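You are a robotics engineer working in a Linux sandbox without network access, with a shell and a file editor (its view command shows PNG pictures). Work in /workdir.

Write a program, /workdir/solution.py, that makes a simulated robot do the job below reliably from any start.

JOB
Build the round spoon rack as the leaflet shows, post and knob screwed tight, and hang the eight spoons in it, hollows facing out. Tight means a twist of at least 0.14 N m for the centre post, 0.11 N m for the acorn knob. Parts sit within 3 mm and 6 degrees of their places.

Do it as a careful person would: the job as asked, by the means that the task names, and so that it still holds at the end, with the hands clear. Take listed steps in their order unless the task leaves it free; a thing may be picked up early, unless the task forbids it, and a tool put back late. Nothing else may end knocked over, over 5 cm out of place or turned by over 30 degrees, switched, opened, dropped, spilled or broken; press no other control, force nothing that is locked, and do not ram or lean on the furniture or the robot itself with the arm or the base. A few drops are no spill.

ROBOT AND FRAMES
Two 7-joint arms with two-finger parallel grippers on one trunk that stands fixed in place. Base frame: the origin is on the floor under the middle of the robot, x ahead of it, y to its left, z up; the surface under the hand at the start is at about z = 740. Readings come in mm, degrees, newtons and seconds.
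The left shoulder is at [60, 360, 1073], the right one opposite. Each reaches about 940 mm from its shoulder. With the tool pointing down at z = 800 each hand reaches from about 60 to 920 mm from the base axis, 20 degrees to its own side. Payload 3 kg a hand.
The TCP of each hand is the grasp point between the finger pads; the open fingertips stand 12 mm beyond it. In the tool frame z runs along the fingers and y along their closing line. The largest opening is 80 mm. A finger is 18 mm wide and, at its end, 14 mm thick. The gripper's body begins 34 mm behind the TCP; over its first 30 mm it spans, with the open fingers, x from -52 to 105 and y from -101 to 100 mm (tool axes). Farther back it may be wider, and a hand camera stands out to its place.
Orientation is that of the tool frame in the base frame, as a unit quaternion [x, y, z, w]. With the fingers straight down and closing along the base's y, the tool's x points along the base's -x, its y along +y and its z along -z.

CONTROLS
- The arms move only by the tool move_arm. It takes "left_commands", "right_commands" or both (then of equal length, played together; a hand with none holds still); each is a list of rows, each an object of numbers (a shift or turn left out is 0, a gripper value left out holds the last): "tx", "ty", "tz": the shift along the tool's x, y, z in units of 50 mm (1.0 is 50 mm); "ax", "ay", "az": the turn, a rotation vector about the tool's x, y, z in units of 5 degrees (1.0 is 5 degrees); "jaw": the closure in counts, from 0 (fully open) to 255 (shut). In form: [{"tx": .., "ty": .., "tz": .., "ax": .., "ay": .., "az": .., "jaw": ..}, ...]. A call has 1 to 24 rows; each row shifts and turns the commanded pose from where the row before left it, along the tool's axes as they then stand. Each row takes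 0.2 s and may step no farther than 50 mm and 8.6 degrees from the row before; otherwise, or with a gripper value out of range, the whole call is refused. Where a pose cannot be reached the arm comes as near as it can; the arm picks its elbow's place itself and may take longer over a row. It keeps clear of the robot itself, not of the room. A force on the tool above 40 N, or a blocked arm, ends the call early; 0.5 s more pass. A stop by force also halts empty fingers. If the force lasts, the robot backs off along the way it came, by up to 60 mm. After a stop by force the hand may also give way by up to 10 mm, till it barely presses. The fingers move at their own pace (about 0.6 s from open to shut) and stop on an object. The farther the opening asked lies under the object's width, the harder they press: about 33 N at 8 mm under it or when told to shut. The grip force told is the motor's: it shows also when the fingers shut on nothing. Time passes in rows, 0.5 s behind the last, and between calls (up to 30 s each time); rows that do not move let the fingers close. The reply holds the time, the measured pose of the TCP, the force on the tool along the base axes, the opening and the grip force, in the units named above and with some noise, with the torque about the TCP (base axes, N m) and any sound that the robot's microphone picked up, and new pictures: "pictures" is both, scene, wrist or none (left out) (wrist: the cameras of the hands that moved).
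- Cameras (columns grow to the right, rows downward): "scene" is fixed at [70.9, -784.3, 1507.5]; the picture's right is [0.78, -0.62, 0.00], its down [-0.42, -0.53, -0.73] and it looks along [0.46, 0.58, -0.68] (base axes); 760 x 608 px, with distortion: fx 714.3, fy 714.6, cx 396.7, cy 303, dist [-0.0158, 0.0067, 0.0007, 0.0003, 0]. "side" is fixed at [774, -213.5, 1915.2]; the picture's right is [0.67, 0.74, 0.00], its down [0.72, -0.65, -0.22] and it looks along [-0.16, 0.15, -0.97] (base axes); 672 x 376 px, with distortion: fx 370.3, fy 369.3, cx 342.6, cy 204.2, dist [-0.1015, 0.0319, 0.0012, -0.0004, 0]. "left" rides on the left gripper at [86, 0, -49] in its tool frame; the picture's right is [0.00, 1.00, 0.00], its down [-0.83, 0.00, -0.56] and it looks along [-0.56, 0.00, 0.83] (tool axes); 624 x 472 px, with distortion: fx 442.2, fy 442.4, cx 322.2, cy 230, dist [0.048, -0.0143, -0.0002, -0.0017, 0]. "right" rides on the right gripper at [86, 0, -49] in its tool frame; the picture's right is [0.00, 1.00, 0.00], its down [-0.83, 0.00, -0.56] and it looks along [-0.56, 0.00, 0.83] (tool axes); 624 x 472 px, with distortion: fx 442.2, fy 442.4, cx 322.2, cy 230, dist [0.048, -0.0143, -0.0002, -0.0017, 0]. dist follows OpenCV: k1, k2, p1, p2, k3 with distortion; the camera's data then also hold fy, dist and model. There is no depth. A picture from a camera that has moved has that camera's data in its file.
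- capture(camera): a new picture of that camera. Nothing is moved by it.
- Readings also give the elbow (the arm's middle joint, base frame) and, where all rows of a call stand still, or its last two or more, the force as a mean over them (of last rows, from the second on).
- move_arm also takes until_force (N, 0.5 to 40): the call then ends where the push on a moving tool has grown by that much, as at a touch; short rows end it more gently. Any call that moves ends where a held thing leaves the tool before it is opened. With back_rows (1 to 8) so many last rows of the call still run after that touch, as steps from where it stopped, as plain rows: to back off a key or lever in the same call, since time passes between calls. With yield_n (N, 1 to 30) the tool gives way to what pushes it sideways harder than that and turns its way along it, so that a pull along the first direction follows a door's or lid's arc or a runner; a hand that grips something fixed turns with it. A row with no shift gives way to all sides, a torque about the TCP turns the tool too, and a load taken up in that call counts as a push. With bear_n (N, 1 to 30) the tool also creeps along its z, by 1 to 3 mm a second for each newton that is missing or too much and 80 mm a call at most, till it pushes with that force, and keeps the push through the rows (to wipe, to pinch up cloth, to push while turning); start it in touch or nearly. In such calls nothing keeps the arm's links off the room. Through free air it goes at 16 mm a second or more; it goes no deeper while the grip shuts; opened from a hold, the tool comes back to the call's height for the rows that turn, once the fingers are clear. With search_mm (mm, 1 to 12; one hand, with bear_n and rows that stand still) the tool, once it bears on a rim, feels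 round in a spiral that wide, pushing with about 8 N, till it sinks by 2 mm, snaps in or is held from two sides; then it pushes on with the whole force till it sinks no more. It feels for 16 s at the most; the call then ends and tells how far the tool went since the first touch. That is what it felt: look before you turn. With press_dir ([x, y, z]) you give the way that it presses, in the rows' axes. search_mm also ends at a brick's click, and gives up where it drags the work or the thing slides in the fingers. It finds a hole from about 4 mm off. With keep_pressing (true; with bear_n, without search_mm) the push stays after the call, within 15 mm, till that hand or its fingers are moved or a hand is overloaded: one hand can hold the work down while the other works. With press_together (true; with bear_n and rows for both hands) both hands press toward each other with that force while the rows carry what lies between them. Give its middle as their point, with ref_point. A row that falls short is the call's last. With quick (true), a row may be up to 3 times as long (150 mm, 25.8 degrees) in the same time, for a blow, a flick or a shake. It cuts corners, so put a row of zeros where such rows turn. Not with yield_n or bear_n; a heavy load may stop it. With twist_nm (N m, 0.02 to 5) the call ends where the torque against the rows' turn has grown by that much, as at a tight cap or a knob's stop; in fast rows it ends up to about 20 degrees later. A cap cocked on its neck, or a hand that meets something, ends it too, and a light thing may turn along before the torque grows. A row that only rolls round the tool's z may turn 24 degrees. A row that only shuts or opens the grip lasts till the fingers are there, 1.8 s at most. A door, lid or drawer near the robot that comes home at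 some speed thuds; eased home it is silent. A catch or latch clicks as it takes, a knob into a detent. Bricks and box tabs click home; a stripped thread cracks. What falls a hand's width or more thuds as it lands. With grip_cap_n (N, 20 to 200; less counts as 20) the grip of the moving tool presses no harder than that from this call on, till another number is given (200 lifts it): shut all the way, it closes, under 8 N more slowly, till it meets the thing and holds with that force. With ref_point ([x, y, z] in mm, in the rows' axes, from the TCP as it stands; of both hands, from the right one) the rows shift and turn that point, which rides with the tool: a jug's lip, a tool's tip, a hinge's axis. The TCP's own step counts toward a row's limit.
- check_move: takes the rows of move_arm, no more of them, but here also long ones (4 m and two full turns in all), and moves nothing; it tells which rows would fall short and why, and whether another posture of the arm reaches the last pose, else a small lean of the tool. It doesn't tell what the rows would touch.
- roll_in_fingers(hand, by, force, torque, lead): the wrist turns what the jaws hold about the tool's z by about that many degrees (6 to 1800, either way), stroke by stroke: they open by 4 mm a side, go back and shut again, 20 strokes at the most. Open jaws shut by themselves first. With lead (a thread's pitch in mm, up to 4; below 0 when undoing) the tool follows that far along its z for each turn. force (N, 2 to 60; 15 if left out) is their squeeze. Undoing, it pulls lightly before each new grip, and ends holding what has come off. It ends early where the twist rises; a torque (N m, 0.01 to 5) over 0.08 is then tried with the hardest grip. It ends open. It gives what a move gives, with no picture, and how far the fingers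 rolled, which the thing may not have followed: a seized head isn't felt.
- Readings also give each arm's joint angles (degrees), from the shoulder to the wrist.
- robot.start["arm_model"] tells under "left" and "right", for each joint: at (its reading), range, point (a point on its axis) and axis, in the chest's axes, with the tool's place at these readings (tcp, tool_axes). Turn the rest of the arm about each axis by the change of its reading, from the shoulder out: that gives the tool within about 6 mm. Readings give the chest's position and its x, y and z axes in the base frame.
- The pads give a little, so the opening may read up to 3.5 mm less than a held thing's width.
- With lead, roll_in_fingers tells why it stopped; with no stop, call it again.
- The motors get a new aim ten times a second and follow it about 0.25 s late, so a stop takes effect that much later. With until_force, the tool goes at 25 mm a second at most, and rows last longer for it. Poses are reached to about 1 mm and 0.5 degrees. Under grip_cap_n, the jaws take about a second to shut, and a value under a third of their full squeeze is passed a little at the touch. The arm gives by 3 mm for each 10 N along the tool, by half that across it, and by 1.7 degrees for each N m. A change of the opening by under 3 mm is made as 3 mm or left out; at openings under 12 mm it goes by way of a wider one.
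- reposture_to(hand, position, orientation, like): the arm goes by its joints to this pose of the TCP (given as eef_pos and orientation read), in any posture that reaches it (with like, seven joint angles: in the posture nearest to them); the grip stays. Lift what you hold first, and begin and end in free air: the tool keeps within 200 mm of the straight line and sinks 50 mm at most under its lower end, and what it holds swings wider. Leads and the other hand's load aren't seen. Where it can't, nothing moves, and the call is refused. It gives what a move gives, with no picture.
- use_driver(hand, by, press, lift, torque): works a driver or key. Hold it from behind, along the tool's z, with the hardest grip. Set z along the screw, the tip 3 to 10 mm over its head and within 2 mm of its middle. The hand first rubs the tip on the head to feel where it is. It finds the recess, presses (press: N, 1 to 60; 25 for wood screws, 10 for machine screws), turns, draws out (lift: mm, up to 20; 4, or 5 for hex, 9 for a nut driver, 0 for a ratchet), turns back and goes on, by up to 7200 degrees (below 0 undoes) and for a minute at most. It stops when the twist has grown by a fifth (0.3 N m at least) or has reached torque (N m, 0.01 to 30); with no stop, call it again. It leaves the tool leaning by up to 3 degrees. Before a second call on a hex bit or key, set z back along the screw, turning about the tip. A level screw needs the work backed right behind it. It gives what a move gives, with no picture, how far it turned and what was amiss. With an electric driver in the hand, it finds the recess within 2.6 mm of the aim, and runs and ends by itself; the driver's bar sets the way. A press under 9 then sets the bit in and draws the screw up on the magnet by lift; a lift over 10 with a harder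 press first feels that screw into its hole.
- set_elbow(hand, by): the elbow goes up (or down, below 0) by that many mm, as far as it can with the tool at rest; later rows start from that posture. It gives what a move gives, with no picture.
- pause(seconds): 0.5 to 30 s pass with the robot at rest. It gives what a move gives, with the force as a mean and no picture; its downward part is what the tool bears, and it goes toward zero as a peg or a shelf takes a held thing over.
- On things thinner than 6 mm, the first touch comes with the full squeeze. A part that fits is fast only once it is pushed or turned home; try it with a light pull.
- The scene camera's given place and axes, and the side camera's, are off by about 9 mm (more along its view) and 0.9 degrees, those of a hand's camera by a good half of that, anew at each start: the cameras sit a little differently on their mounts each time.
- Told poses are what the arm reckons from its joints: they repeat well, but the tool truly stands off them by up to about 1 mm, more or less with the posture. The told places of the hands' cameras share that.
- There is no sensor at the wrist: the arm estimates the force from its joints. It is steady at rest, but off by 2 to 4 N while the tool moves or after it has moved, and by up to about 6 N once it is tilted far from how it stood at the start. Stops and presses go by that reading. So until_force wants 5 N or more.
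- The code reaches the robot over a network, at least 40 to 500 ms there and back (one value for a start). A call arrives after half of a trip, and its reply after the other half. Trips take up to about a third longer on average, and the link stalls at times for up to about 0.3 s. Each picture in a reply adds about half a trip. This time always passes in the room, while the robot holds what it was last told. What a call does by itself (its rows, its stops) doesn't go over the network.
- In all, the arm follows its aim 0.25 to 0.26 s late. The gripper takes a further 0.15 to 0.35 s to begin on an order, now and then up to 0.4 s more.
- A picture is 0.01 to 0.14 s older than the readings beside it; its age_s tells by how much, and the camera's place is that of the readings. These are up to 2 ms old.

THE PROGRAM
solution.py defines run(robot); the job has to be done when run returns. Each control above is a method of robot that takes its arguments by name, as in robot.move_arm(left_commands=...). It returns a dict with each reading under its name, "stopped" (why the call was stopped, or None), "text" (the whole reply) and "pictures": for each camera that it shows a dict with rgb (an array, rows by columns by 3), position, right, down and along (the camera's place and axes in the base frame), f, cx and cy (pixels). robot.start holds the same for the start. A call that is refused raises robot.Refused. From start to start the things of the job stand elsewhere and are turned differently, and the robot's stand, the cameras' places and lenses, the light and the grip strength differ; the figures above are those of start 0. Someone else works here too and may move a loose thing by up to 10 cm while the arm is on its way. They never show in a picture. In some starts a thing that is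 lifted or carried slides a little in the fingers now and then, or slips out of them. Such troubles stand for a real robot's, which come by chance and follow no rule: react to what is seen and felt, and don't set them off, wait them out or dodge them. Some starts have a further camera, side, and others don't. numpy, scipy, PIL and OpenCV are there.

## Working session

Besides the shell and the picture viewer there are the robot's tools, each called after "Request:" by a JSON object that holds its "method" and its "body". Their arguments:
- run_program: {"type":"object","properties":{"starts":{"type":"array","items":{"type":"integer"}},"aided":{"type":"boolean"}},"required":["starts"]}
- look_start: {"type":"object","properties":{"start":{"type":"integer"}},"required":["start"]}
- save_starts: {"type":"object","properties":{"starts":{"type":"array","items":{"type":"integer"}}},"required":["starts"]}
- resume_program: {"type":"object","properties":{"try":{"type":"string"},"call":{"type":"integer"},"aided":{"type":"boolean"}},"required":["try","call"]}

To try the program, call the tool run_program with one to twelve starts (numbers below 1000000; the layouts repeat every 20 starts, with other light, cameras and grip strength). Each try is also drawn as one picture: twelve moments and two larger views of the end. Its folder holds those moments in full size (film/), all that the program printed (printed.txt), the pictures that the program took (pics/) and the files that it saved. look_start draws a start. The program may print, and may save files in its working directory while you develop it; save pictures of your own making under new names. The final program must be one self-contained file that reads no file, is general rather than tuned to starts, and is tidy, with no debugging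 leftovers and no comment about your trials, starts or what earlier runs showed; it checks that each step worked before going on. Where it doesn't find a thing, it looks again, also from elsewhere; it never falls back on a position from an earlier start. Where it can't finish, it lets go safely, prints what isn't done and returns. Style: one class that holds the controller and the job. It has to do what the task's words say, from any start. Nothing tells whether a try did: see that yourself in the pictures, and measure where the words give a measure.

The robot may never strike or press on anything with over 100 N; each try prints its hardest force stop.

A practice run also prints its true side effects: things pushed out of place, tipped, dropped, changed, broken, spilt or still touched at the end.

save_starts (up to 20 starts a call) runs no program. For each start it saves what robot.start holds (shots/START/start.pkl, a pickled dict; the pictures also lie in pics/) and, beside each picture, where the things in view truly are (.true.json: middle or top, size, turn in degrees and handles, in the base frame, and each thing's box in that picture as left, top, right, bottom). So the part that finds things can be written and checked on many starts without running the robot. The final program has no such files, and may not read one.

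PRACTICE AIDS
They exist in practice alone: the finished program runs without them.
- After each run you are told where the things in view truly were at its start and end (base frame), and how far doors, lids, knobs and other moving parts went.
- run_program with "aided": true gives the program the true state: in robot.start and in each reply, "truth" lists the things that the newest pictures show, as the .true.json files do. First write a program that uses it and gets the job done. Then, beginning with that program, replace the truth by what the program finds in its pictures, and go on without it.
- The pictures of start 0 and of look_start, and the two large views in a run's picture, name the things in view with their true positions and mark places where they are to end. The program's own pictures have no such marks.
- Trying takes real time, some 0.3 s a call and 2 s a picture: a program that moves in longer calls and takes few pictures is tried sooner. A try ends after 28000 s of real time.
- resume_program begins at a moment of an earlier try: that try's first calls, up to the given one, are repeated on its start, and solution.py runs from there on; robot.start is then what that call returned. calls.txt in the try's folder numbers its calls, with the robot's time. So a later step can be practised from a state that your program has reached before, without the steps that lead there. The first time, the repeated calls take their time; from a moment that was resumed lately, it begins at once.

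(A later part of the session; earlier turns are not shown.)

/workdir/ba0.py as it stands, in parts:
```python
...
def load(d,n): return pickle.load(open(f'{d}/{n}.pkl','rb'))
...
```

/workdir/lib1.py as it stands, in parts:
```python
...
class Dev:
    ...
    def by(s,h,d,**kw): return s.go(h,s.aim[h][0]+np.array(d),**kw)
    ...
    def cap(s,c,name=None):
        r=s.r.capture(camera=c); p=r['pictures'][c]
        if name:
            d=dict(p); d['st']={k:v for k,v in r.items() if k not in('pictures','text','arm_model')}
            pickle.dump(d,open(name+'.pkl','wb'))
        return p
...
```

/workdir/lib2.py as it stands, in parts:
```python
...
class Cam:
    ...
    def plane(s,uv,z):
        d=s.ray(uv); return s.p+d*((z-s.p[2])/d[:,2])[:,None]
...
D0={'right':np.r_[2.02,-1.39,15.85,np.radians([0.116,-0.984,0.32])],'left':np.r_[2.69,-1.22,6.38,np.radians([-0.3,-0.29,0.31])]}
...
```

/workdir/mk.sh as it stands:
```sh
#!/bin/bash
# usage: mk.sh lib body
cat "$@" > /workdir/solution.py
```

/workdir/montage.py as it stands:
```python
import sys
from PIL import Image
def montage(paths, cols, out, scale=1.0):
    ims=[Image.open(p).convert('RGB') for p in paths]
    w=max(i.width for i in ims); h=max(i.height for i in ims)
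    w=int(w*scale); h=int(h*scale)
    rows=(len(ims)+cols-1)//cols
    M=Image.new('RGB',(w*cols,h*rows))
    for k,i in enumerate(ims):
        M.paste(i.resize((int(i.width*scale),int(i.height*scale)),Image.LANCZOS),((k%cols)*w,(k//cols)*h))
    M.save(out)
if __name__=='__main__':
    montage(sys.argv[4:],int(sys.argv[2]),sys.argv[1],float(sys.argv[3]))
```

```bash
cd /workdir; ls; tail -8 runs/012_start0/calls.txt; ls runs/012_start0; cat lib1.py
```

```text
ba0.py
e1.py
e2.py
e3.py
e4.py
e5.py
e6.py
e7.py
kin.py
lib0.py
lib1.py
lib2.py
mk.sh
montage.py
pics
pk.py
r2.py
rect.py
runs
shots
solution.py
start0
v
262 439.9 s capture
263 442.1 s move_arm
264 445.1 s move_arm
265 446.5 s move_arm
266 447.5 s move_arm
267 448.6 s move_arm
268 449.6 s move_arm
269 449.7 s capture
calls.txt
cr.pkl
cr1.pkl
cr2.pkl
film
film.png
pics
printed.txt
ring.pkl
sc.pkl
solution.py
import numpy as np, cv2, pickle, time
from scipy.spatial.transform import Rotation as Rot
DOWN=np.diag([-1.,1,-1])
def rz(d): return Rot.from_euler('z',d,degrees=True).as_matrix()
def ry(d): return Rot.from_euler('y',d,degrees=True).as_matrix()
def rx(d): return Rot.from_euler('x',d,degrees=True).as_matrix()
def rod(a,t):
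    K=np.array([[0,-a[2],a[1]],[a[2],0,-a[0]],[-a[1],a[0],0]]); return np.eye(3)+np.sin(t)*K+(1-np.cos(t))*K@K
class Kin:
    def __init__(s,start,h):
        m=start['arm_model'][h]; c=np.array(start['chest position'])
        s.at=np.array(m['at']); s.lo,s.hi=np.array(m['range']).T; s.pt=np.array(m['point'])+c; s.ax=np.array(m['axis']); s.ax/=np.linalg.norm(s.ax,axis=1)[:,None]
        s.tcp=np.array(m['tcp'])+c; s.R=np.array(m['tool_axes']).T
    def fk(s,q):
        R=np.eye(3); t=np.zeros(3); P=[];A=[]
        for i in range(7):
            P.append(R@s.pt[i]+t); A.append(R@s.ax[i])
            r=rod(s.ax[i],np.radians(q[i]-s.at[i])); t=t+R@(s.pt[i]-r@s.pt[i]); R=R@r
        return R@s.tcp+t,R@s.R,np.array(P),np.array(A)
    def ik(s,p,R,q,null=0.0,n=60):
        q=np.array(q,float); mid=(s.lo+s.hi)/2; half=(s.hi-s.lo)/2
        for it in range(n):
            t,r,P,A=s.fk(q)
            e=np.r_[(p-t)/300,Rot.from_matrix(R@r.T).as_rotvec()]
            J=np.r_[np.cross(A,t-P).T/300,A.T]
            Ji=J.T@np.linalg.inv(J@J.T+1e-3*np.eye(6))
            dq=Ji@e
            if null and it<n-8:
                u=(q-mid)/half; g=-(u**7*3+0.15*u*np.array([1,0,1,0,1,0,0]))
                dq+=null*(np.eye(7)-Ji@J)@g
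            dq*=min(1,0.3/np.abs(dq).max()); q=np.clip(q+np.degrees(dq),s.lo,s.hi)
        t,r,P,A=s.fk(q)
        return q,np.linalg.norm(p-t)+np.degrees(Rot.from_matrix(R@r.T).magnitude())*5,np.minimum(q-s.lo,s.hi-q).min(),P
np.set_printoptions(precision=1,suppress=True,linewidth=200)
CAMP=np.array([86,0,-49.]); CAMA=np.array([-0.562,0,0.827])
MODEL={'arm_model': {'left': {'at': [11.54, -10.04, 6.1, 137.8, 1.34, 52.17, 16.74], 'range': [[-164.0, 164.0], [-99.0, 99.0], [-164.0, 164.0], [6.0, 174.0], [-164.0, 164.0], [-33.0, 179.0], [-209.0, 119.0]], 'point': [[60.0, 360.0, 0.0], [60.0, 360.0, 0.0], [6.0, 371.0, 311.2], [83.4, 346.3, 325.5], [421.9, 242.6, 155.2], [421.9, 242.6, 155.2], [506.2, 217.3, 48.3]], 'axis': [[0.0, 0.0, -1.0], [0.2, 0.9798, 0.0], [0.1708, -0.0349, -0.9847], [0.3013, 0.9534, 0.0185], [-0.7567, 0.2272, 0.613], [0.2876, 0.9578, 0.0], [-0.0004, 0.0001, 1.0]], 'slides': [False, False, False, False, False, False, False], 'tcp': [506.2, 217.3, -51.7], 'tool_axes': [[-1.0, -0.0004, -0.0004], [-0.0004, 1.0, -0.0001], [0.0004, -0.0001, -1.0]]}, 'right': {'at': [0.67, -13.7, 4.73, 129.3, 1.24, 64.34, 4.67], 'range': [[-164.0, 164.0], [-99.0, 99.0], [-164.0, 164.0], [6.0, 174.0], [-164.0, 164.0], [-33.0, 179.0], [-209.0, 119.0]], 'point': [[60.0, -360.0, 0.0], [60.0, -360.0, 0.0], [-14.8, -360.9, 307.0], [65.0, -353.1, 326.5], [445.4, -319.9, 234.7], [445.4, -319.9, 234.7], [533.1, -312.7, 127.7]], 'axis': [[0.0, 0.0, 1.0], [-0.0117, 0.9999, 0.0], [-0.2368, -0.0028, 0.9715], [-0.0917, 0.9956, -0.0195], [0.8985, 0.0743, -0.4327], [-0.0824, 0.9966, 0.0], [0.0004, 0.0, -1.0]], 'slides': [False, False, False, False, False, False, False], 'tcp': [533.2, -312.7, 27.7], 'tool_axes': [[-1.0, -0.001, -0.0004], [-0.001, 1.0, 0.0], [0.0004, 0.0, -1.0]]}}, 'chest position':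 [-0.2, -0.0, 1072.9]}
class Dev:
    def __init__(s,robot):
        s.r=robot; s.st=robot.start; s.aim={h:s.pose(h) for h in('left','right')}
        s.k={h:Kin(MODEL,h) for h in('left','right')}
    def pose(s,h):
        return np.array(s.st[h+'_eef_pos'],float), Rot.from_quat(s.st[h+'_orientation']).as_matrix()
    def show(s,h,tag):
        r=s.st; p,R=s.pose(h)
        extra=[l for l in r['text'].split('\n') if not l.startswith(('time','left_','right_','chest','left joints','right joints'))]
        print(tag,h[0],p,'e',p-s.aim[h][0],round(np.degrees(Rot.from_matrix(R.T@s.aim[h][1]).magnitude()),1),'F',r[h+'_contact_force'],'T',r[h+'_wrist_torque'],'w',r[h+'_width'],r[h+'_grip_force'],'q',np.round(r[h+'_joint angles']).astype(int),'t',r['time'],*extra)
    def rows(s,p0,R0,p1,R1,step=45,ang=8):
        rv=Rot.from_matrix(R0.T@R1).as_rotvec(degrees=True)
        n=max(1,int(np.ceil(max(np.linalg.norm(p1-p0)/step,np.linalg.norm(rv)/ang))))
        out=[]; R=R0
        for i in range(n):
            t=R.T@((p1-p0)/n)/50; a=rv/n/5
            out.append(dict(zip('tx ty tz ax ay az'.split(),map(float,np.r_[t,a])))); R=R@Rot.from_rotvec(rv/n,degrees=True).as_matrix()
        return out
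    def go(s,h,p=None,R=None,step=45,ang=8,hold=0,tag='go',**kw):
        p0,R0=s.aim[h]; p=p0 if p is None else np.array(p,float)
        if R is None: R=R0
        rows=s.rows(p0,R0,p,R,step,ang)+[{}]*hold
        for i in range(0,len(rows),24):
            r=s.st=s.r.move_arm(**{h+'_commands':rows[i:i+24]},**kw)
            if r['stopped']: break
        s.aim[h]=(p,R)
        if tag: s.show(h,tag)
        if r['stopped'] or 'bear_n' in kw or 'yield_n' in kw: s.aim[h]=s.pose(h)
        return r
    def by(s,h,d,**kw): return s.go(h,s.aim[h][0]+np.array(d),**kw)
    def fine(s,h,p,R=None,n=3,tol=0.35):
        p=np.array(p,float); R=s.aim[h][1] if R is None else R
        s.go(h,p,R,hold=1,tag=None,step=20)
        for i in range(n):
            m,Rm=s.pose(h)
            if np.linalg.norm((m-p)[:2])<tol: break
            s.go(h,s.aim[h][0]+(p-m),hold=1,tag=None)
        print('fine',h[0],i,s.pose(h)[0]-p)
    def rep(s,h,p,R,seed):
        p=np.array(p,float)
        q=s.k[h].ik(p,R,seed,0.5)[0] if s.k else np.array(seed,float)
        s.st=s.r.reposture_to(hand=h,position=p.tolist(),orientation=Rot.from_matrix(R).as_quat().tolist(),like=q.tolist())
        s.aim[h]=(p,R); s.show(h,'rep')
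    def jaw(s,h,w,**kw):
        s.st=s.r.move_arm(**{h+'_commands':[{'jaw':float(np.clip(255*(1-w/80),0,255))}]},**kw); s.show(h,'jaw')
    def call(s,h,f,**kw):
        s.st=getattr(s.r,f)(**kw); s.show(h,f); s.aim[h]=s.pose(h)
    def cap(s,c,name=None):
        r=s.r.capture(camera=c); p=r['pictures'][c]
        if name:
            d=dict(p); d['st']={k:v for k,v in r.items() if k not in('pictures','text','arm_model')}
            pickle.dump(d,open(name+'.pkl','wb'))
        return p
    def lookat(s,h,target,dist,R,name=None):
        s.go(h,np.array(target,float)-R@(CAMP+CAMA*dist),R,hold=1); return s.cap(h,name)
HA=rz(-100)@ry(-90)@DOWN
```

```bash
cd /workdir; cat lib2.py; cat e7.py; cat pk.py; python3 pk.py runs/012_start0 2 1 cr cr1 cr2 sc
```

```text
from scipy.optimize import least_squares
from scipy import ndimage as ni
class Cam:
    def __init__(s,p,d=np.zeros(6),intr=np.zeros(3)):
        R=np.array([p['right'],p['down'],p['along']]).T
        u,_,vt=np.linalg.svd(R); R=u@vt
        s.p=np.array(p['position'])+R@d[:3]; s.R=R@Rot.from_rotvec(d[3:]).as_matrix()
        s.K=np.array([[p['f']+intr[0],0,p['cx']+intr[1]],[0,p['fy']+intr[0],p['cy']+intr[2]],[0,0,1]]); s.d=np.array(p['dist'],float); s.rgb=p['rgb']
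    def proj(s,X):
        X=(np.atleast_2d(X)-s.p)@s.R
        return cv2.projectPoints(X,np.zeros(3),np.zeros(3),s.K,s.d)[0][:,0]
    def ray(s,uv):
        x=cv2.undistortPoints(np.array(uv,float).reshape(-1,1,2),s.K,s.d)[:,0]
        return np.c_[x,np.ones(len(x))]@s.R.T
    def plane(s,uv,z):
        d=s.ray(uv); return s.p+d*((z-s.p[2])/d[:,2])[:,None]
def nails(rgb):
    f=cv2.GaussianBlur(rgb.astype(np.float32),(0,0),0.8)+8
    y=np.log(f[...,1]/f[...,2])
    bg=cv2.medianBlur(np.clip(y*100+100,0,255).astype(np.uint8),21).astype(np.float32)/100-1
    d=y-bg
    lab,n=ni.label(ni.binary_fill_holes(d>0.16))
    out=[]
    for i,sl in enumerate(ni.find_objects(lab)):
        m=lab[sl]==i+1
        if 10<m.sum()<300 and m.sum()>0.55*m.size:
            r,c=np.nonzero(m); out.append((c.mean()+sl[1].start,r.mean()+sl[0].start,m.sum()))
    return np.array(out),d
D0={'right':np.r_[2.02,-1.39,15.85,np.radians([0.116,-0.984,0.32])],'left':np.r_[2.69,-1.22,6.38,np.radians([-0.3,-0.29,0.31])]}
def ring(r,n,a0): a=np.radians(a0+np.arange(n)*360/n); return np.c_[r*np.cos(a),r*np.sin(a),np.zeros(n)]
NAILS=np.r_[ring(32,16,0),ring(66,16,0),ring(82,8,22.5)]
def fitwheel(pic,c,yaw,M=NAILS,h='right'):
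    cam=Cam(pic,D0[h]); N=nails(pic['rgb'])[0][:,:2]; x=np.r_[c,yaw].astype(float)
    for thr in (5,3,1.5):
        Y=cam.plane(N,x[2]); X=M@rz(x[3]).T+x[:3]; dd=np.linalg.norm(Y[:,None]-X[None],axis=2); ok=dd.min(1)<thr; i=dd.argmin(1)[ok]
        s=least_squares(lambda x:(cam.proj(M[i]@rz(x[3]).T+x[:3])-N[ok]).ravel(),x,loss='soft_l1'); x=s.x
    print('wheel',x.round(2).tolist(),ok.sum(),np.sqrt((s.fun**2).mean()).round(2)); return x
def run(robot):
    d=Dev(robot); L,R='left','right'
    d.show=lambda h,t,f=d.show: f(h,t) if t in('go','rep') else None
    x=np.array([691.56,-93.79,877.07,-112.89])
    # press the first one home with the fingertips
    t=x[:3]+rz(179.6)@[50,0,0]; d.go(R,[t[0],t[1],1000],DOWN,tag=None); d.jaw(R,0); d.go(R,[t[0],t[1],966],tag=None); d.by(R,[0,0,-22],step=3,until_force=22); d.go(R,[t[0],t[1],1012],tag=None)
    o=np.array([509.5,-276.1,0]); B=rz(-99)
    S=[o+B@[a,b,0] for b in(22,-22) for a in(-63,-21,21,63)]
    for s,a,yaw in zip(S[2:],[134.6,269.6,314.6,359.6,44.6,89.6],[-45.4,89.6,134.6,179.6,205,-70]):
        Rg=rz(-9)@DOWN
        d.rep(R,[s[0],s[1],1010],Rg,[10,0,4,133,0,50,26]); d.jaw(R,24); d.go(R,[s[0],s[1],850],tag=None); d.fine(R,[s[0],s[1],812]); d.jaw(R,0)
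        d.by(R,[0,0,30],step=10,tag=None); d.by(R,[0,0,200],tag=None)
        t=x[:3]+rz(a)@[50,0,0]; Ri=rz(yaw)@DOWN
        d.rep(R,[t[0],t[1],1050],Ri,[15,25,8,100,0,55,25-yaw]); d.go(R,[t[0],t[1],970],tag=None)
        x=fitwheel(d.cap(R),x[:3],x[3]); t=x[:3]+rz(a)@[50,0,0]
        d.fine(R,[t[0],t[1],877+66+4])
        d.by(R,[0,0,-24],step=2,until_force=20); d.by(R,[0,0,0.5],tag=None); d.jaw(R,24); d.by(R,[0,0,110],tag=None)
    d.rep(R,[650,-95,1050],DOWN,[15,20,10,110,0,50,20]); x=fitwheel(d.cap(R,'ring'),x[:3],x[3]); d.cap('scene','sc')
    d.go(R,[563,-565,1050],rz(-20)@DOWN,tag=None); d.jaw(R,55); d.lookat(R,[563,-565,750],170,rz(-20)@DOWN)
    c=fitwheel(d.cap(R,'cr'),[563,-565,750],16,ring(32,16,0))
    d.go(R,[c[0],c[1],800],tag=None); d.fine(R,[c[0],c[1],763.5]); d.jaw(R,0); d.cap(R,'cr1'); print(d.pose(R)[0],d.st['right_width'])
    d.by(R,[0,0,280],tag=None); turn=(x[3]-c[3]+22.5)%45-22.5
    d.go(R,[x[0],x[1],1043],rz(-20+turn)@DOWN,tag=None); d.fine(R,[x[0],x[1],965+23.5+4]); d.cap(R,'cr2')
import sys,pickle,os
from PIL import Image
from montage import montage
d=sys.argv[1]; cols=int(sys.argv[2]); sc=float(sys.argv[3]); ps=[]
for n in sys.argv[4:]:
    p=pickle.load(open(f'{d}/{n}.pkl','rb')); Image.fromarray(p['rgb']).save(f'/tmp/{n}.png'); ps.append(f'/tmp/{n}.png')
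montage(ps,cols,'/workdir/v/a.png',sc)
```

View /workdir/v/a.png

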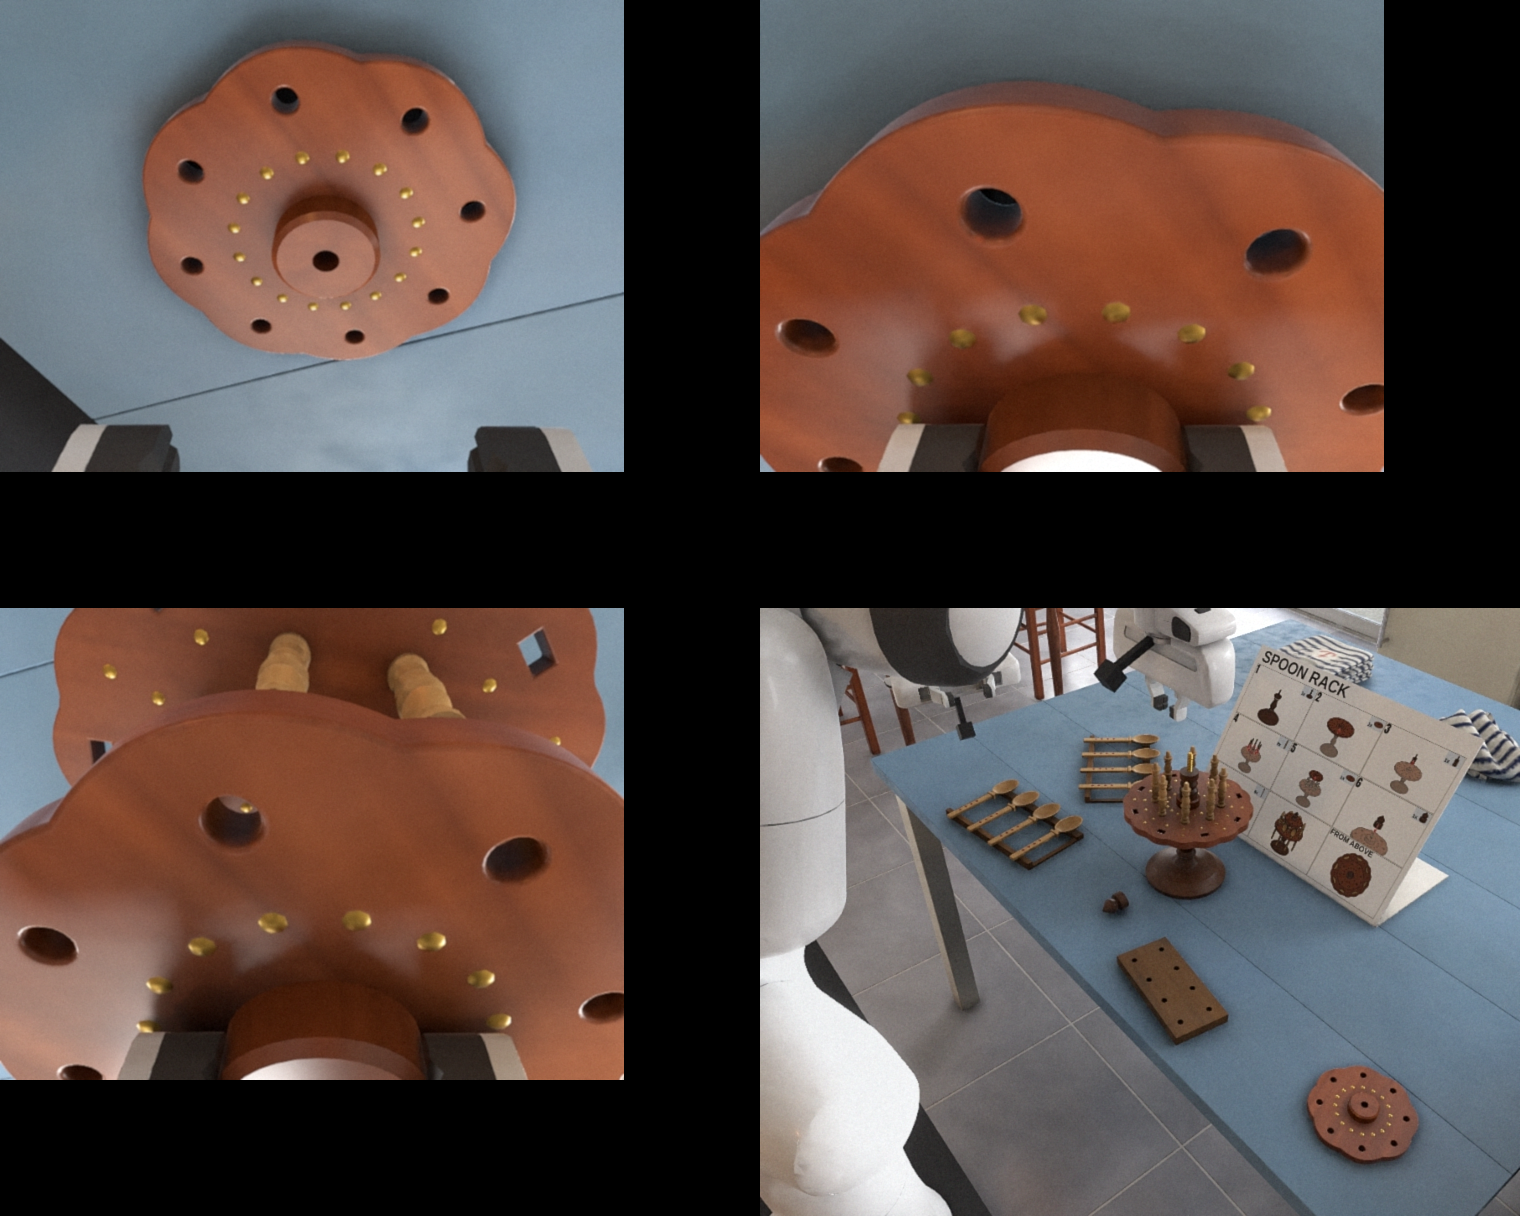

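```bash
cd /workdir; cat e4.py | head -60; cat e6.py; tail -25 runs/012_start0/printed.txt
```

```text
def run(robot):
    d=Dev(robot); L,R='left','right'
    d.go(R,[560.3,19.8,783],tag=None); d.jaw(R,0); d.by(R,[0,0,200],tag=None); d.go(R,[560,-300,983],DOWN,tag=None); d.go(R,[720,-600,950],tag=None);  d.go(R,[720,-600,795],tag=None)
    d.go(R,[720,-600,775],until_force=5,step=4); d.jaw(R,45);  d.by(R,[0,0,200],tag=None)
    # wheel
    d.go(R,[703,-311.6,900],DOWN,tag=None); d.jaw(R,55); d.go(R,[703,-311.6,790],tag=None); d.fine(R,[703,-311.6,766]); d.jaw(R,0); d.cap(R,'b1')
    d.go(R,[703,-311.6,950],tag=None); d.go(R,[692,-95,950],tag=None); d.fine(R,[692,-95,930]); d.cap(R,'b2')
    d.go(R,[692,-95,885],until_force=6,step=5); d.cap(R,'b3'); d.jaw(R,55); d.by(R,[0,0,100],tag=None); d.cap(R,'b4')
    # post
    d.go(R,[720,-600,990],rz(60)@DOWN,tag=None); d.go(R,[720,-600,783],tag=None); d.jaw(R,0); d.jaw(R,40); d.go(R,None,rz(-30)@DOWN); d.jaw(R,0); d.cap(R,'b5')
    d.go(R,[720,-600,990],tag=None); d.go(R,[692,-95,990],rz(100)@DOWN,tag=None); d.fine(R,[692,-95,946]); d.cap(R,'b6')
    d.go(R,[692,-95,930],until_force=5,step=2); d.cap(R,'b7'); d.cap('scene','b8')
def run(robot):
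    d=Dev(robot); L,R='left','right'
    for i in range(12):
        r=d.by(R,[0,0,-1.2],hold=1,tag=None); print(d.aim[R][0][2].round(1),r['right_eef_pos'],r['right_contact_force'],r['right_width'],r['stopped'] or '',r.get('sound') or '')
        if r['right_contact_force'][2]>28: break
    d.by(R,[0,0,7],hold=1); d.cap(R,'e')
    d.jaw(R,26); d.by(R,[0,0,70],tag=None); d.cap(R,'f')
rep r [ 490.9 -252.  1010.4] e [-0.2 -0.1  0.4] 0.2 F [-0.4, 1.6, 1.1] T [0.13, 0.16, 0.01] w 23.8 0.1 q [  8 -13   6 143   2  50  22] t 350.6
fine r 0 [0.1 0.2 0. ]
rep r [ 741.2  -94.7 1049.9] e [-0.3  0.1 -0.1] 0.4 F [-0.6, 1.7, 1.8] T [0.05, -0.18, 0.04] w 11.8 33.2 q [   4   38   26   70  -16   76 -150] t 363.1
wheel [691.35, -94.06, 877.15, -113.23] 34 0.35
fine r 0 [-0.1 -0.1 -0.1]
go r [742.  -94.  932.9] e [0.6 0.4 9.9] 0.3 F [-1.0, 1.6, 19.0] T [-0.17, -0.05, 0.19] w 11.8 33.0 q [   4   44   24   78  -19   62 -149] t 368.6
rep r [ 484.2 -293.2 1010. ] e [-0.3  0.2  0. ] 0.2 F [0.0, 2.2, 1.4] T [-0.13, 0.1, 0.01] w 23.8 0.0 q [  3 -16   6 146   2  50  16] t 377.1
fine r 1 [-0.1  0.2 -0.4]
rep r [ 727.1  -59.1 1050.2] e [ 0.1 -0.2  0.2] 0.4 F [-3.2, 1.8, -0.2] T [-0.08, -0.41, 0.2] w 12.0 33.0 q [  -8   47   53   68  -36   81 -164] t 391.0
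wheel [691.38, -94.22, 877.13, -112.93] 26 0.67
fine r 0 [-0.1  0.  -0.1]
go r [728.1 -58.  933.5] e [ 1.1  1.1 10.5] 0.5 F [-1.3, 2.4, 18.4] T [-0.18, -0.17, 0.07] w 12.0 33.2 q [  -8   52   48   77  -40   68 -162] t 396.5
rep r [ 477.4 -334.7 1010.3] e [-0.5  0.2  0.3] 0.4 F [-0.2, 1.6, 0.2] T [0.08, -0.15, 0.01] w 24.0 0.0 q [  1 -18   3 148   1  50  12] t 405.2
fine r 0 [-0.2 -0.2  0.3]
rep r [ 692.   -43.8 1050.6] e [0.3 0.4 0.6] 0.1 F [-1.0, 2.9, 1.0] T [-0.12, -0.07, 0.06] w 11.8 33.2 q [ 68  46 -63  77  41  80  76] t 416.2
wheel [691.26, -93.71, 876.45, -112.89] 27 0.9
fine r 1 [0.1 0.3 0. ]
go r [692.8 -43.1 932.6] e [0.8 0.5 9.9] 0.4 F [-4.2, 2.5, 19.4] T [-0.05, 0.03, 0.16] w 11.8 32.9 q [ 68  53 -57  85  46  68  73] t 422.8
rep r [ 650.1  -94.4 1050.9] e [0.1 0.6 0.9] 0.3 F [-1.0, 2.5, -2.5] T [-0.13, 0.03, 0.02] w 23.8 0.1 q [16 18  9 97 -3 65 26] t 429.2
wheel [691.59, -93.87, 876.88, -113.91] 32 0.32
go r [ 553.4 -561.5  841.2] e [-0.6  0.2 -0.4] 0.2 F [-0.2, 1.9, -0.6] T [0.14, -0.05, -0.01] w 54.7 0.0 q [-11  20 -11 131   8  30  -8] t 435.6
wheel [563.43, -564.63, 749.97, 15.47] 16 0.11
fine r 0 [ 0.2 -0.1  0.1]
[ 563.5 -564.7  763.7] 35.0
fine r 2 [-0.2  0.4 -0.3]
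```

```bash
cd /workdir; cat e3.py; echo ------; cat e5.py; python3 - <<'E'
import json
t=json.load(open('shots/0/pics/000_side.true.json')) if __import__('os').path.exists('shots/0/pics/000_side.true.json') else None
import glob; print(glob.glob('shots/0/pics/*'))
for f in glob.glob('shots/0/pics/*scene.true.json'):
    t=json.load(open(f)); print(json.dumps(t)[:5000])
E
```

```text
def run(robot):
    d=Dev(robot); L,R='left','right'
    base=np.array([586.3,42.0,754]); e=np.array([-0.815,-0.579,0])
    Rg=rz(-144.6)@DOWN; g=base+e*6
    d.rep(L,g+[0,0,200],Rg,[10,20,10,120,0,50,-110]); d.jaw(L,50)
    d.go(L,g+[0,0,60]); d.cap(L,'a0'); d.go(L,g+[0,0,1],step=15); d.jaw(L,0); d.cap(L,'a1')
    d.by(L,[0,0,200]); d.cap(L,'a2')
    H=np.array([470,0,930.])
    d.rep(L,H,HA,[-44,57,66,137,88,39,-171]); d.cap(L,'a3')
    RB=rz(-100)@DOWN
    d.rep(R,H+[0,0,130],RB,[20,10,20,120,0,50,100]) if False else None
    RB=rz(80)@DOWN
    d.rep(R,H+[0,0,130],RB,[20,10,20,120,0,50,-40]); d.jaw(R,50); d.cap(R,'a4')
    d.go(R,H+[0,0,37],step=15); d.cap(L,'a5'); d.cap(R,'a6'); d.cap('scene','a7')
    d.jaw(R,0); d.show(L,'L'); d.jaw(L,50); d.go(L,H-HA[:,2]*120); d.cap(R,'a8'); d.cap(L,'a9')
    d.go(L,H-HA[:,2]*220+[0,0,60])
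    d.go(R,[560,20,930]); d.go(R,[560,20,790]); d.go(R,[560,20,775],until_force=5,step=4); d.jaw(R,50)
    d.cap(R,'a10')
    d.by(R,[0,0,200]); d.cap(R,'a11')
------
def run(robot):
    d=Dev(robot); L,R='left','right'
    d.jaw(R,42)
    P=np.array([692,-95,937.]); R0=rz(110)@DOWN
    for F in (0,1,5,10,14,0):
        d.aim[R]=d.pose(R); d.go(R,P,R0,tag=None); d.go(R,P,rz(-8)@R0,tag=None)
        d.cap(R,f'f{F}a')
        if F: d.st=robot.move_arm(right_commands=[{'jaw':255}])
        kw=dict(bear_n=F,keep_pressing=True) if F else {}
        d.st=robot.move_arm(right_commands=[{}]*3,**kw); z0=d.pose(R)[0][2]
        T=[];Fz=[]
        for i in range(16):
            r=d.st=robot.move_arm(right_commands=[{'az':0.4}],**kw)
            T.append(r['right_wrist_torque'][2]); Fz.append(r['right_contact_force'][2])
        print(F,T,'mean',np.mean(T[3:]).round(3),np.std(T[3:]).round(3),'Fz',np.mean(Fz).round(1),'dz',round(d.pose(R)[0][2]-z0,1),[l for l in r['text'].split('\n') if 'sound' in l])
        d.st=robot.move_arm(right_commands=[{'jaw':120}])
['shots/0/pics/000_scene.png', 'shots/0/pics/000_left.json', 'shots/0/pics/000_left.png', 'shots/0/pics/000_side.true.json', 'shots/0/pics/000_scene.json', 'shots/0/pics/000_scene.true.json', 'shots/0/pics/000_right.true.json', 'shots/0/pics/000_right.png', 'shots/0/pics/000_left.true.json', 'shots/0/pics/000_side.json', 'shots/0/pics/000_right.json', 'shots/0/pics/000_side.png']
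{"time_s": 0.0, "things": [{"name": "spoon rack foot", "centre": [692.0, -95.0, 819.0], "size": [130.0, 130.0, 159.0], "yaw": 74.0, "tilt": 0, "foot_top_z": [740.0, 899.0], "box": [386, 182, 466, 292]}, {"name": "large spoon wheel", "centre": [703.0, -312.0, 753.0], "size": [196.0, 196.0, 26.0], "yaw": -96.0, "tilt": 0, "foot_top_z": [740.0, 766.0], "box": [460, 286, 597, 386]}, {"name": "small crown wheel", "centre": [563.0, -565.0, 751.0], "size": [126.0, 126.0, 22.0], "yaw": 16.0, "tilt": 0, "foot_top_z": [740.0, 762.0], "box": [546, 457, 658, 557]}, {"name": "boxwood spindle", "centre": [498.0, -210.0, 784.0], "size": [13.0, 13.0, 76.0], "yaw": -99.0, "tilt": 0, "foot_top_z": [746.0, 822.0], "box": [369, 317, 379, 355]}, {"name": "boxwood spindle", "centre": [491.0, -252.0, 784.0], "size": [13.0, 13.0, 76.0], "yaw": -99.0, "tilt": 0, "foot_top_z": [746.0, 822.0], "box": [384, 337, 394, 375]}, {"name": "boxwood spindle", "centre": [484.0, -293.0, 784.0], "size": [13.0, 13.0, 76.0], "yaw": -99.0, "tilt": 0, "foot_top_z": [746.0, 822.0], "box": [399, 357, 409, 395]}, {"name": "boxwood spindle", "centre": [478.0, -335.0, 784.0], "size": [13.0, 13.0, 76.0], "yaw": -99.0, "tilt": 0, "foot_top_z": [746.0, 822.0], "box": [415, 379, 427, 418]}, {"name": "boxwood spindle", "centre": [541.0, -218.0, 784.0], "size": [13.0, 13.0, 76.0], "yaw": -99.0, "tilt": 0, "foot_top_z": [746.0, 822.0], "box": [397, 306, 407, 344]}, {"name": "boxwood spindle", "centre": [535.0, -259.0, 784.0], "size": [13.0, 13.0, 76.0], "yaw": -99.0, "tilt": 0, "foot_top_z": [746.0, 822.0], "box": [412, 325, 422, 364]}, {"name": "boxwood spindle", "centre": [528.0, -300.0, 784.0], "size": [13.0, 13.0, 76.0], "yaw": -99.0, "tilt": 0, "foot_top_z": [746.0, 822.0], "box": [428, 345, 439, 384]}, {"name": "boxwood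 spindle", "centre": [521.0, -342.0, 784.0], "size": [13.0, 13.0, 76.0], "yaw": -99.0, "tilt": 0, "foot_top_z": [746.0, 822.0], "box": [444, 366, 456, 405]}, {"name": "boxwood spoon", "centre": [529.0, 280.0, 756.0], "size": [36.0, 13.0, 156.0], "yaw": -81.0, "tilt": 90, "foot_top_z": [750.0, 762.0], "box": [187, 171, 259, 211]}, {"name": "boxwood spoon", "centre": [538.0, 223.0, 756.0], "size": [36.0, 13.0, 156.0], "yaw": -81.0, "tilt": 90, "foot_top_z": [750.0, 762.0], "box": [207, 183, 279, 224]}, {"name": "boxwood spoon", "centre": [547.0, 165.0, 756.0], "size": [36.0, 13.0, 156.0], "yaw": -81.0, "tilt": 90, "foot_top_z": [750.0, 762.0], "box": [227, 195, 300, 238]}, {"name": "boxwood spoon", "centre": [555.0, 108.0, 756.0], "size": [36.0, 13.0, 156.0], "yaw": -81.0, "tilt": 90, "foot_top_z": [750.0, 762.0], "box": [249, 208, 323, 253]}, {"name": "boxwood spoon", "centre": [853.0, 296.0, 756.0], "size": [36.0, 13.0, 156.0], "yaw": -127.0, "tilt": 90, "foot_top_z": [750.0, 762.0], "box": [323, 130, 369, 136]}]}
```

```bash
cd /workdir; cat > e8.py <<'E'
def run(robot):
    d=Dev(robot); L,R='left','right'
    for i in range(14):
        r=d.by(R,[0,0,-4 if i<6 else -2.5],hold=1,tag=None,until_force=22); print(d.aim[R][0][2].round(1),r['right_eef_pos'],r['right_contact_force'],r['right_wrist_torque'],r['right_width'],r['stopped'] or '',r.get('sound') or '')
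        if r['right_contact_force'][2]>28 or r['stopped']: break
    d.cap(R,'e')
E
./mk.sh lib1.py lib2.py e8.py
```

```text
(no output)
```

Request:
{"method": "resume_program", "body": {"try": "runs/012_start0", "call": 269}}

```text
start 0: the program ran to its end; ended at 465 s after 15 calls; force stops 0; side effects: rack crown is still touched; picture: runs/013_start0/film.png
truly, at the start (base frame, mm): spoon rack foot middle [692.0, -95.0, 819.0], turned 74.0 degrees; large spoon wheel middle [703.0, -312.0, 753.0], turned -96.0 degrees; small crown wheel middle [563.0, -565.0, 751.0], turned 16.0 degrees; boxwood spindle middle [498.0, -210.0, 784.0], turned -99.0 degrees; boxwood spindle middle [491.0, -252.0, 784.0], turned -99.0 degrees; boxwood spindle middle [484.0, -293.0, 784.0], turned -99.0 degrees; boxwood spindle middle [478.0, -335.0, 784.0], turned -99.0 degrees; boxwood spindle middle [541.0, -218.0, 784.0], turned -99.0 degrees; boxwood spindle middle [535.0, -259.0, 784.0], turned -99.0 degrees; boxwood spindle middle [528.0, -300.0, 784.0], turned -99.0 degrees; boxwood spindle middle [521.0, -342.0, 784.0], turned -99.0 degrees; boxwood spoon middle [529.0, 280.0, 756.0], turned -81.0 degrees; boxwood spoon middle [538.0, 223.0, 756.0], turned -81.0 degrees; boxwood spoon middle [547.0, 165.0, 756.0], turned -81.0 degrees; boxwood spoon middle [555.0, 108.0, 756.0], turned -81.0 degrees; boxwood spoon middle [853.0, 296.0, 756.0], turned -127.0 degrees
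truly, at the end (base frame, mm): spoon rack foot middle [692.0, -95.0, 819.0], turned 55.0 degrees; large spoon wheel middle [692.0, -94.0, 878.0], turned -114.0 degrees; small crown wheel middle [692.0, -94.0, 954.0], turned 19.0 degrees; boxwood spindle middle [726.0, -130.0, 905.0], turned 43.0 degrees; boxwood spindle middle [742.0, -95.0, 905.0], turned 88.0 degrees; boxwood spindle middle [729.0, -60.0, 906.0], turned 113.0 degrees; boxwood spindle middle [693.0, -44.0, 905.0], turned -161.0 degrees; boxwood spindle middle [643.0, -93.0, 905.0], turned -92.0 degrees; boxwood spindle middle [656.0, -128.0, 905.0], turned -47.0 degrees; boxwood spindle middle [658.0, -58.0, 905.0], turned -135.0 degrees; boxwood spindle middle [691.0, -144.0, 905.0], turned -1.0 degrees; boxwood spoon middle [529.0, 280.0, 756.0], turned -81.0 degrees; boxwood spoon middle [538.0, 223.0, 756.0], turned -81.0 degrees; boxwood spoon middle [547.0, 165.0, 756.0], turned -81.0 degrees; boxwood spoon middle [555.0, 108.0, 756.0], turned -81.0 degrees; boxwood spoon middle [853.0, 296.0, 756.0], turned -127.0 degrees
988.3 [691.4, -94.3, 988.2] [-0.6, 3.2, 0.8] [-0.19, 0.12, 0.18] 35.0  
984.3 [691.2, -94.4, 984.6] [-2.8, 3.6, 2.7] [-0.2, -0.38, 0.16] 35.0  
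980.3 [691.4, -94.3, 980.6] [-1.9, 3.2, 1.6] [-0.06, -0.34, 0.05] 35.0  
976.3 [691.5, -94.1, 976.2] [-3.0, 2.5, 1.2] [-0.06, -0.43, 0.05] 35.0  
972.3 [691.4, -94.0, 972.4] [-2.2, 3.2, 2.5] [-0.26, -0.24, 0.11] 35.0  
968.3 [691.2, -94.2, 968.5] [-1.2, 3.0, 0.3] [-0.14, -0.17, 0.16] 35.0  
965.8 [691.6, -93.7, 967.7] [-0.9, 3.4, 3.7] [-0.03, -0.22, 0.09] 34.9  
963.3 [691.7, -93.8, 967.6] [-2.7, 2.2, 8.5] [-0.02, -0.12, 0.09] 34.9  
960.8 [691.7, -93.8, 967.4] [-4.4, 1.4, 11.9] [-0.06, -0.14, 0.09] 34.9  
958.3 [691.7, -93.8, 967.2] [-6.0, 0.6, 16.9] [-0.12, -0.1, 0.11] 34.9  
955.8 [692.2, -94.0, 965.3] [-4.6, -1.4, 16.9] [0.07, 0.03, 0.17] 34.7  
953.3 [692.3, -94.1, 965.3] [-4.9, -0.2, 21.2] [0.01, 0.09, 0.15] 34.7  
950.8 [692.3, -94.1, 965.3] [-5.9, -0.7, 24.7] [0.0, 0.14, 0.14] 34.7  
948.3 [692.3, -94.1, 965.3] [-5.4, -2.2, 29.3] [-0.02, 0.21, 0.17] 34.7
```

```bash
cd /workdir; cat lib1.py lib2.py > /tmp/l.py; cat >> /tmp/l.py <<'E'
def blobs(rgb,lo,hi,thr=0.16,k=61):
    f=cv2.GaussianBlur(rgb.astype(np.float32),(0,0),0.8)+8
    y=np.log(f[...,1]/f[...,2])
    bg=cv2.medianBlur(np.clip(y*100+100,0,255).astype(np.uint8),k).astype(np.float32)/100-1
    d=y-bg
    lab,n=ni.label(ni.binary_fill_holes(d>thr))
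    out=[]
    for i,sl in enumerate(ni.find_objects(lab)):
        m=lab[sl]==i+1
        if lo<m.sum()<hi and m.sum()>0.55*m.size:
            r,c=np.nonzero(m); out.append((c.mean()+sl[1].start,r.mean()+sl[0].start,m.sum()))
    return np.array(out)
for f,z in (('runs/012_start0/cr.pkl',750),('runs/012_start0/cr1.pkl',750),('runs/012_start0/cr2.pkl',979),('runs/013_start0/e.pkl',952)):
    p=pickle.load(open(f,'rb')); cam=Cam(p,D0['right']); st=p['st']; P=np.array(st['right_eef_pos']); R=Rot.from_quat(st['right_orientation']).as_matrix()
    print(f,P,np.degrees(np.arctan2(-R[1,0],-R[0,0])).round(2))
    B=blobs(p['rgb'],40,900); Y=cam.plane(B[:,:2],z)-(P if 'cr.' not in f else [563.4,-564.6,0])
    for b,y in zip(B,Y):
        r=np.hypot(*y[:2])
        if 29<r<35: print(b.round(0),round(r,1),round(np.degrees(np.arctan2(y[1],y[0]))%22.5,1))
E
python3 /tmp/l.py; python3 pk.py runs/013_start0 1 1.5 e
```

```text
Traceback (most recent call last):
  File "/tmp/l.py", line 143, in <module>
    p=pickle.load(open(f,'rb')); cam=Cam(p,D0['right']); st=p['st']; P=np.array(st['right_eef_pos']); R=Rot.from_quat(st['right_orientation']).as_matrix()
                                                                                ~~^^^^^^^^^^^^^^^^^
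KeyError: 'right_eef_pos'
```

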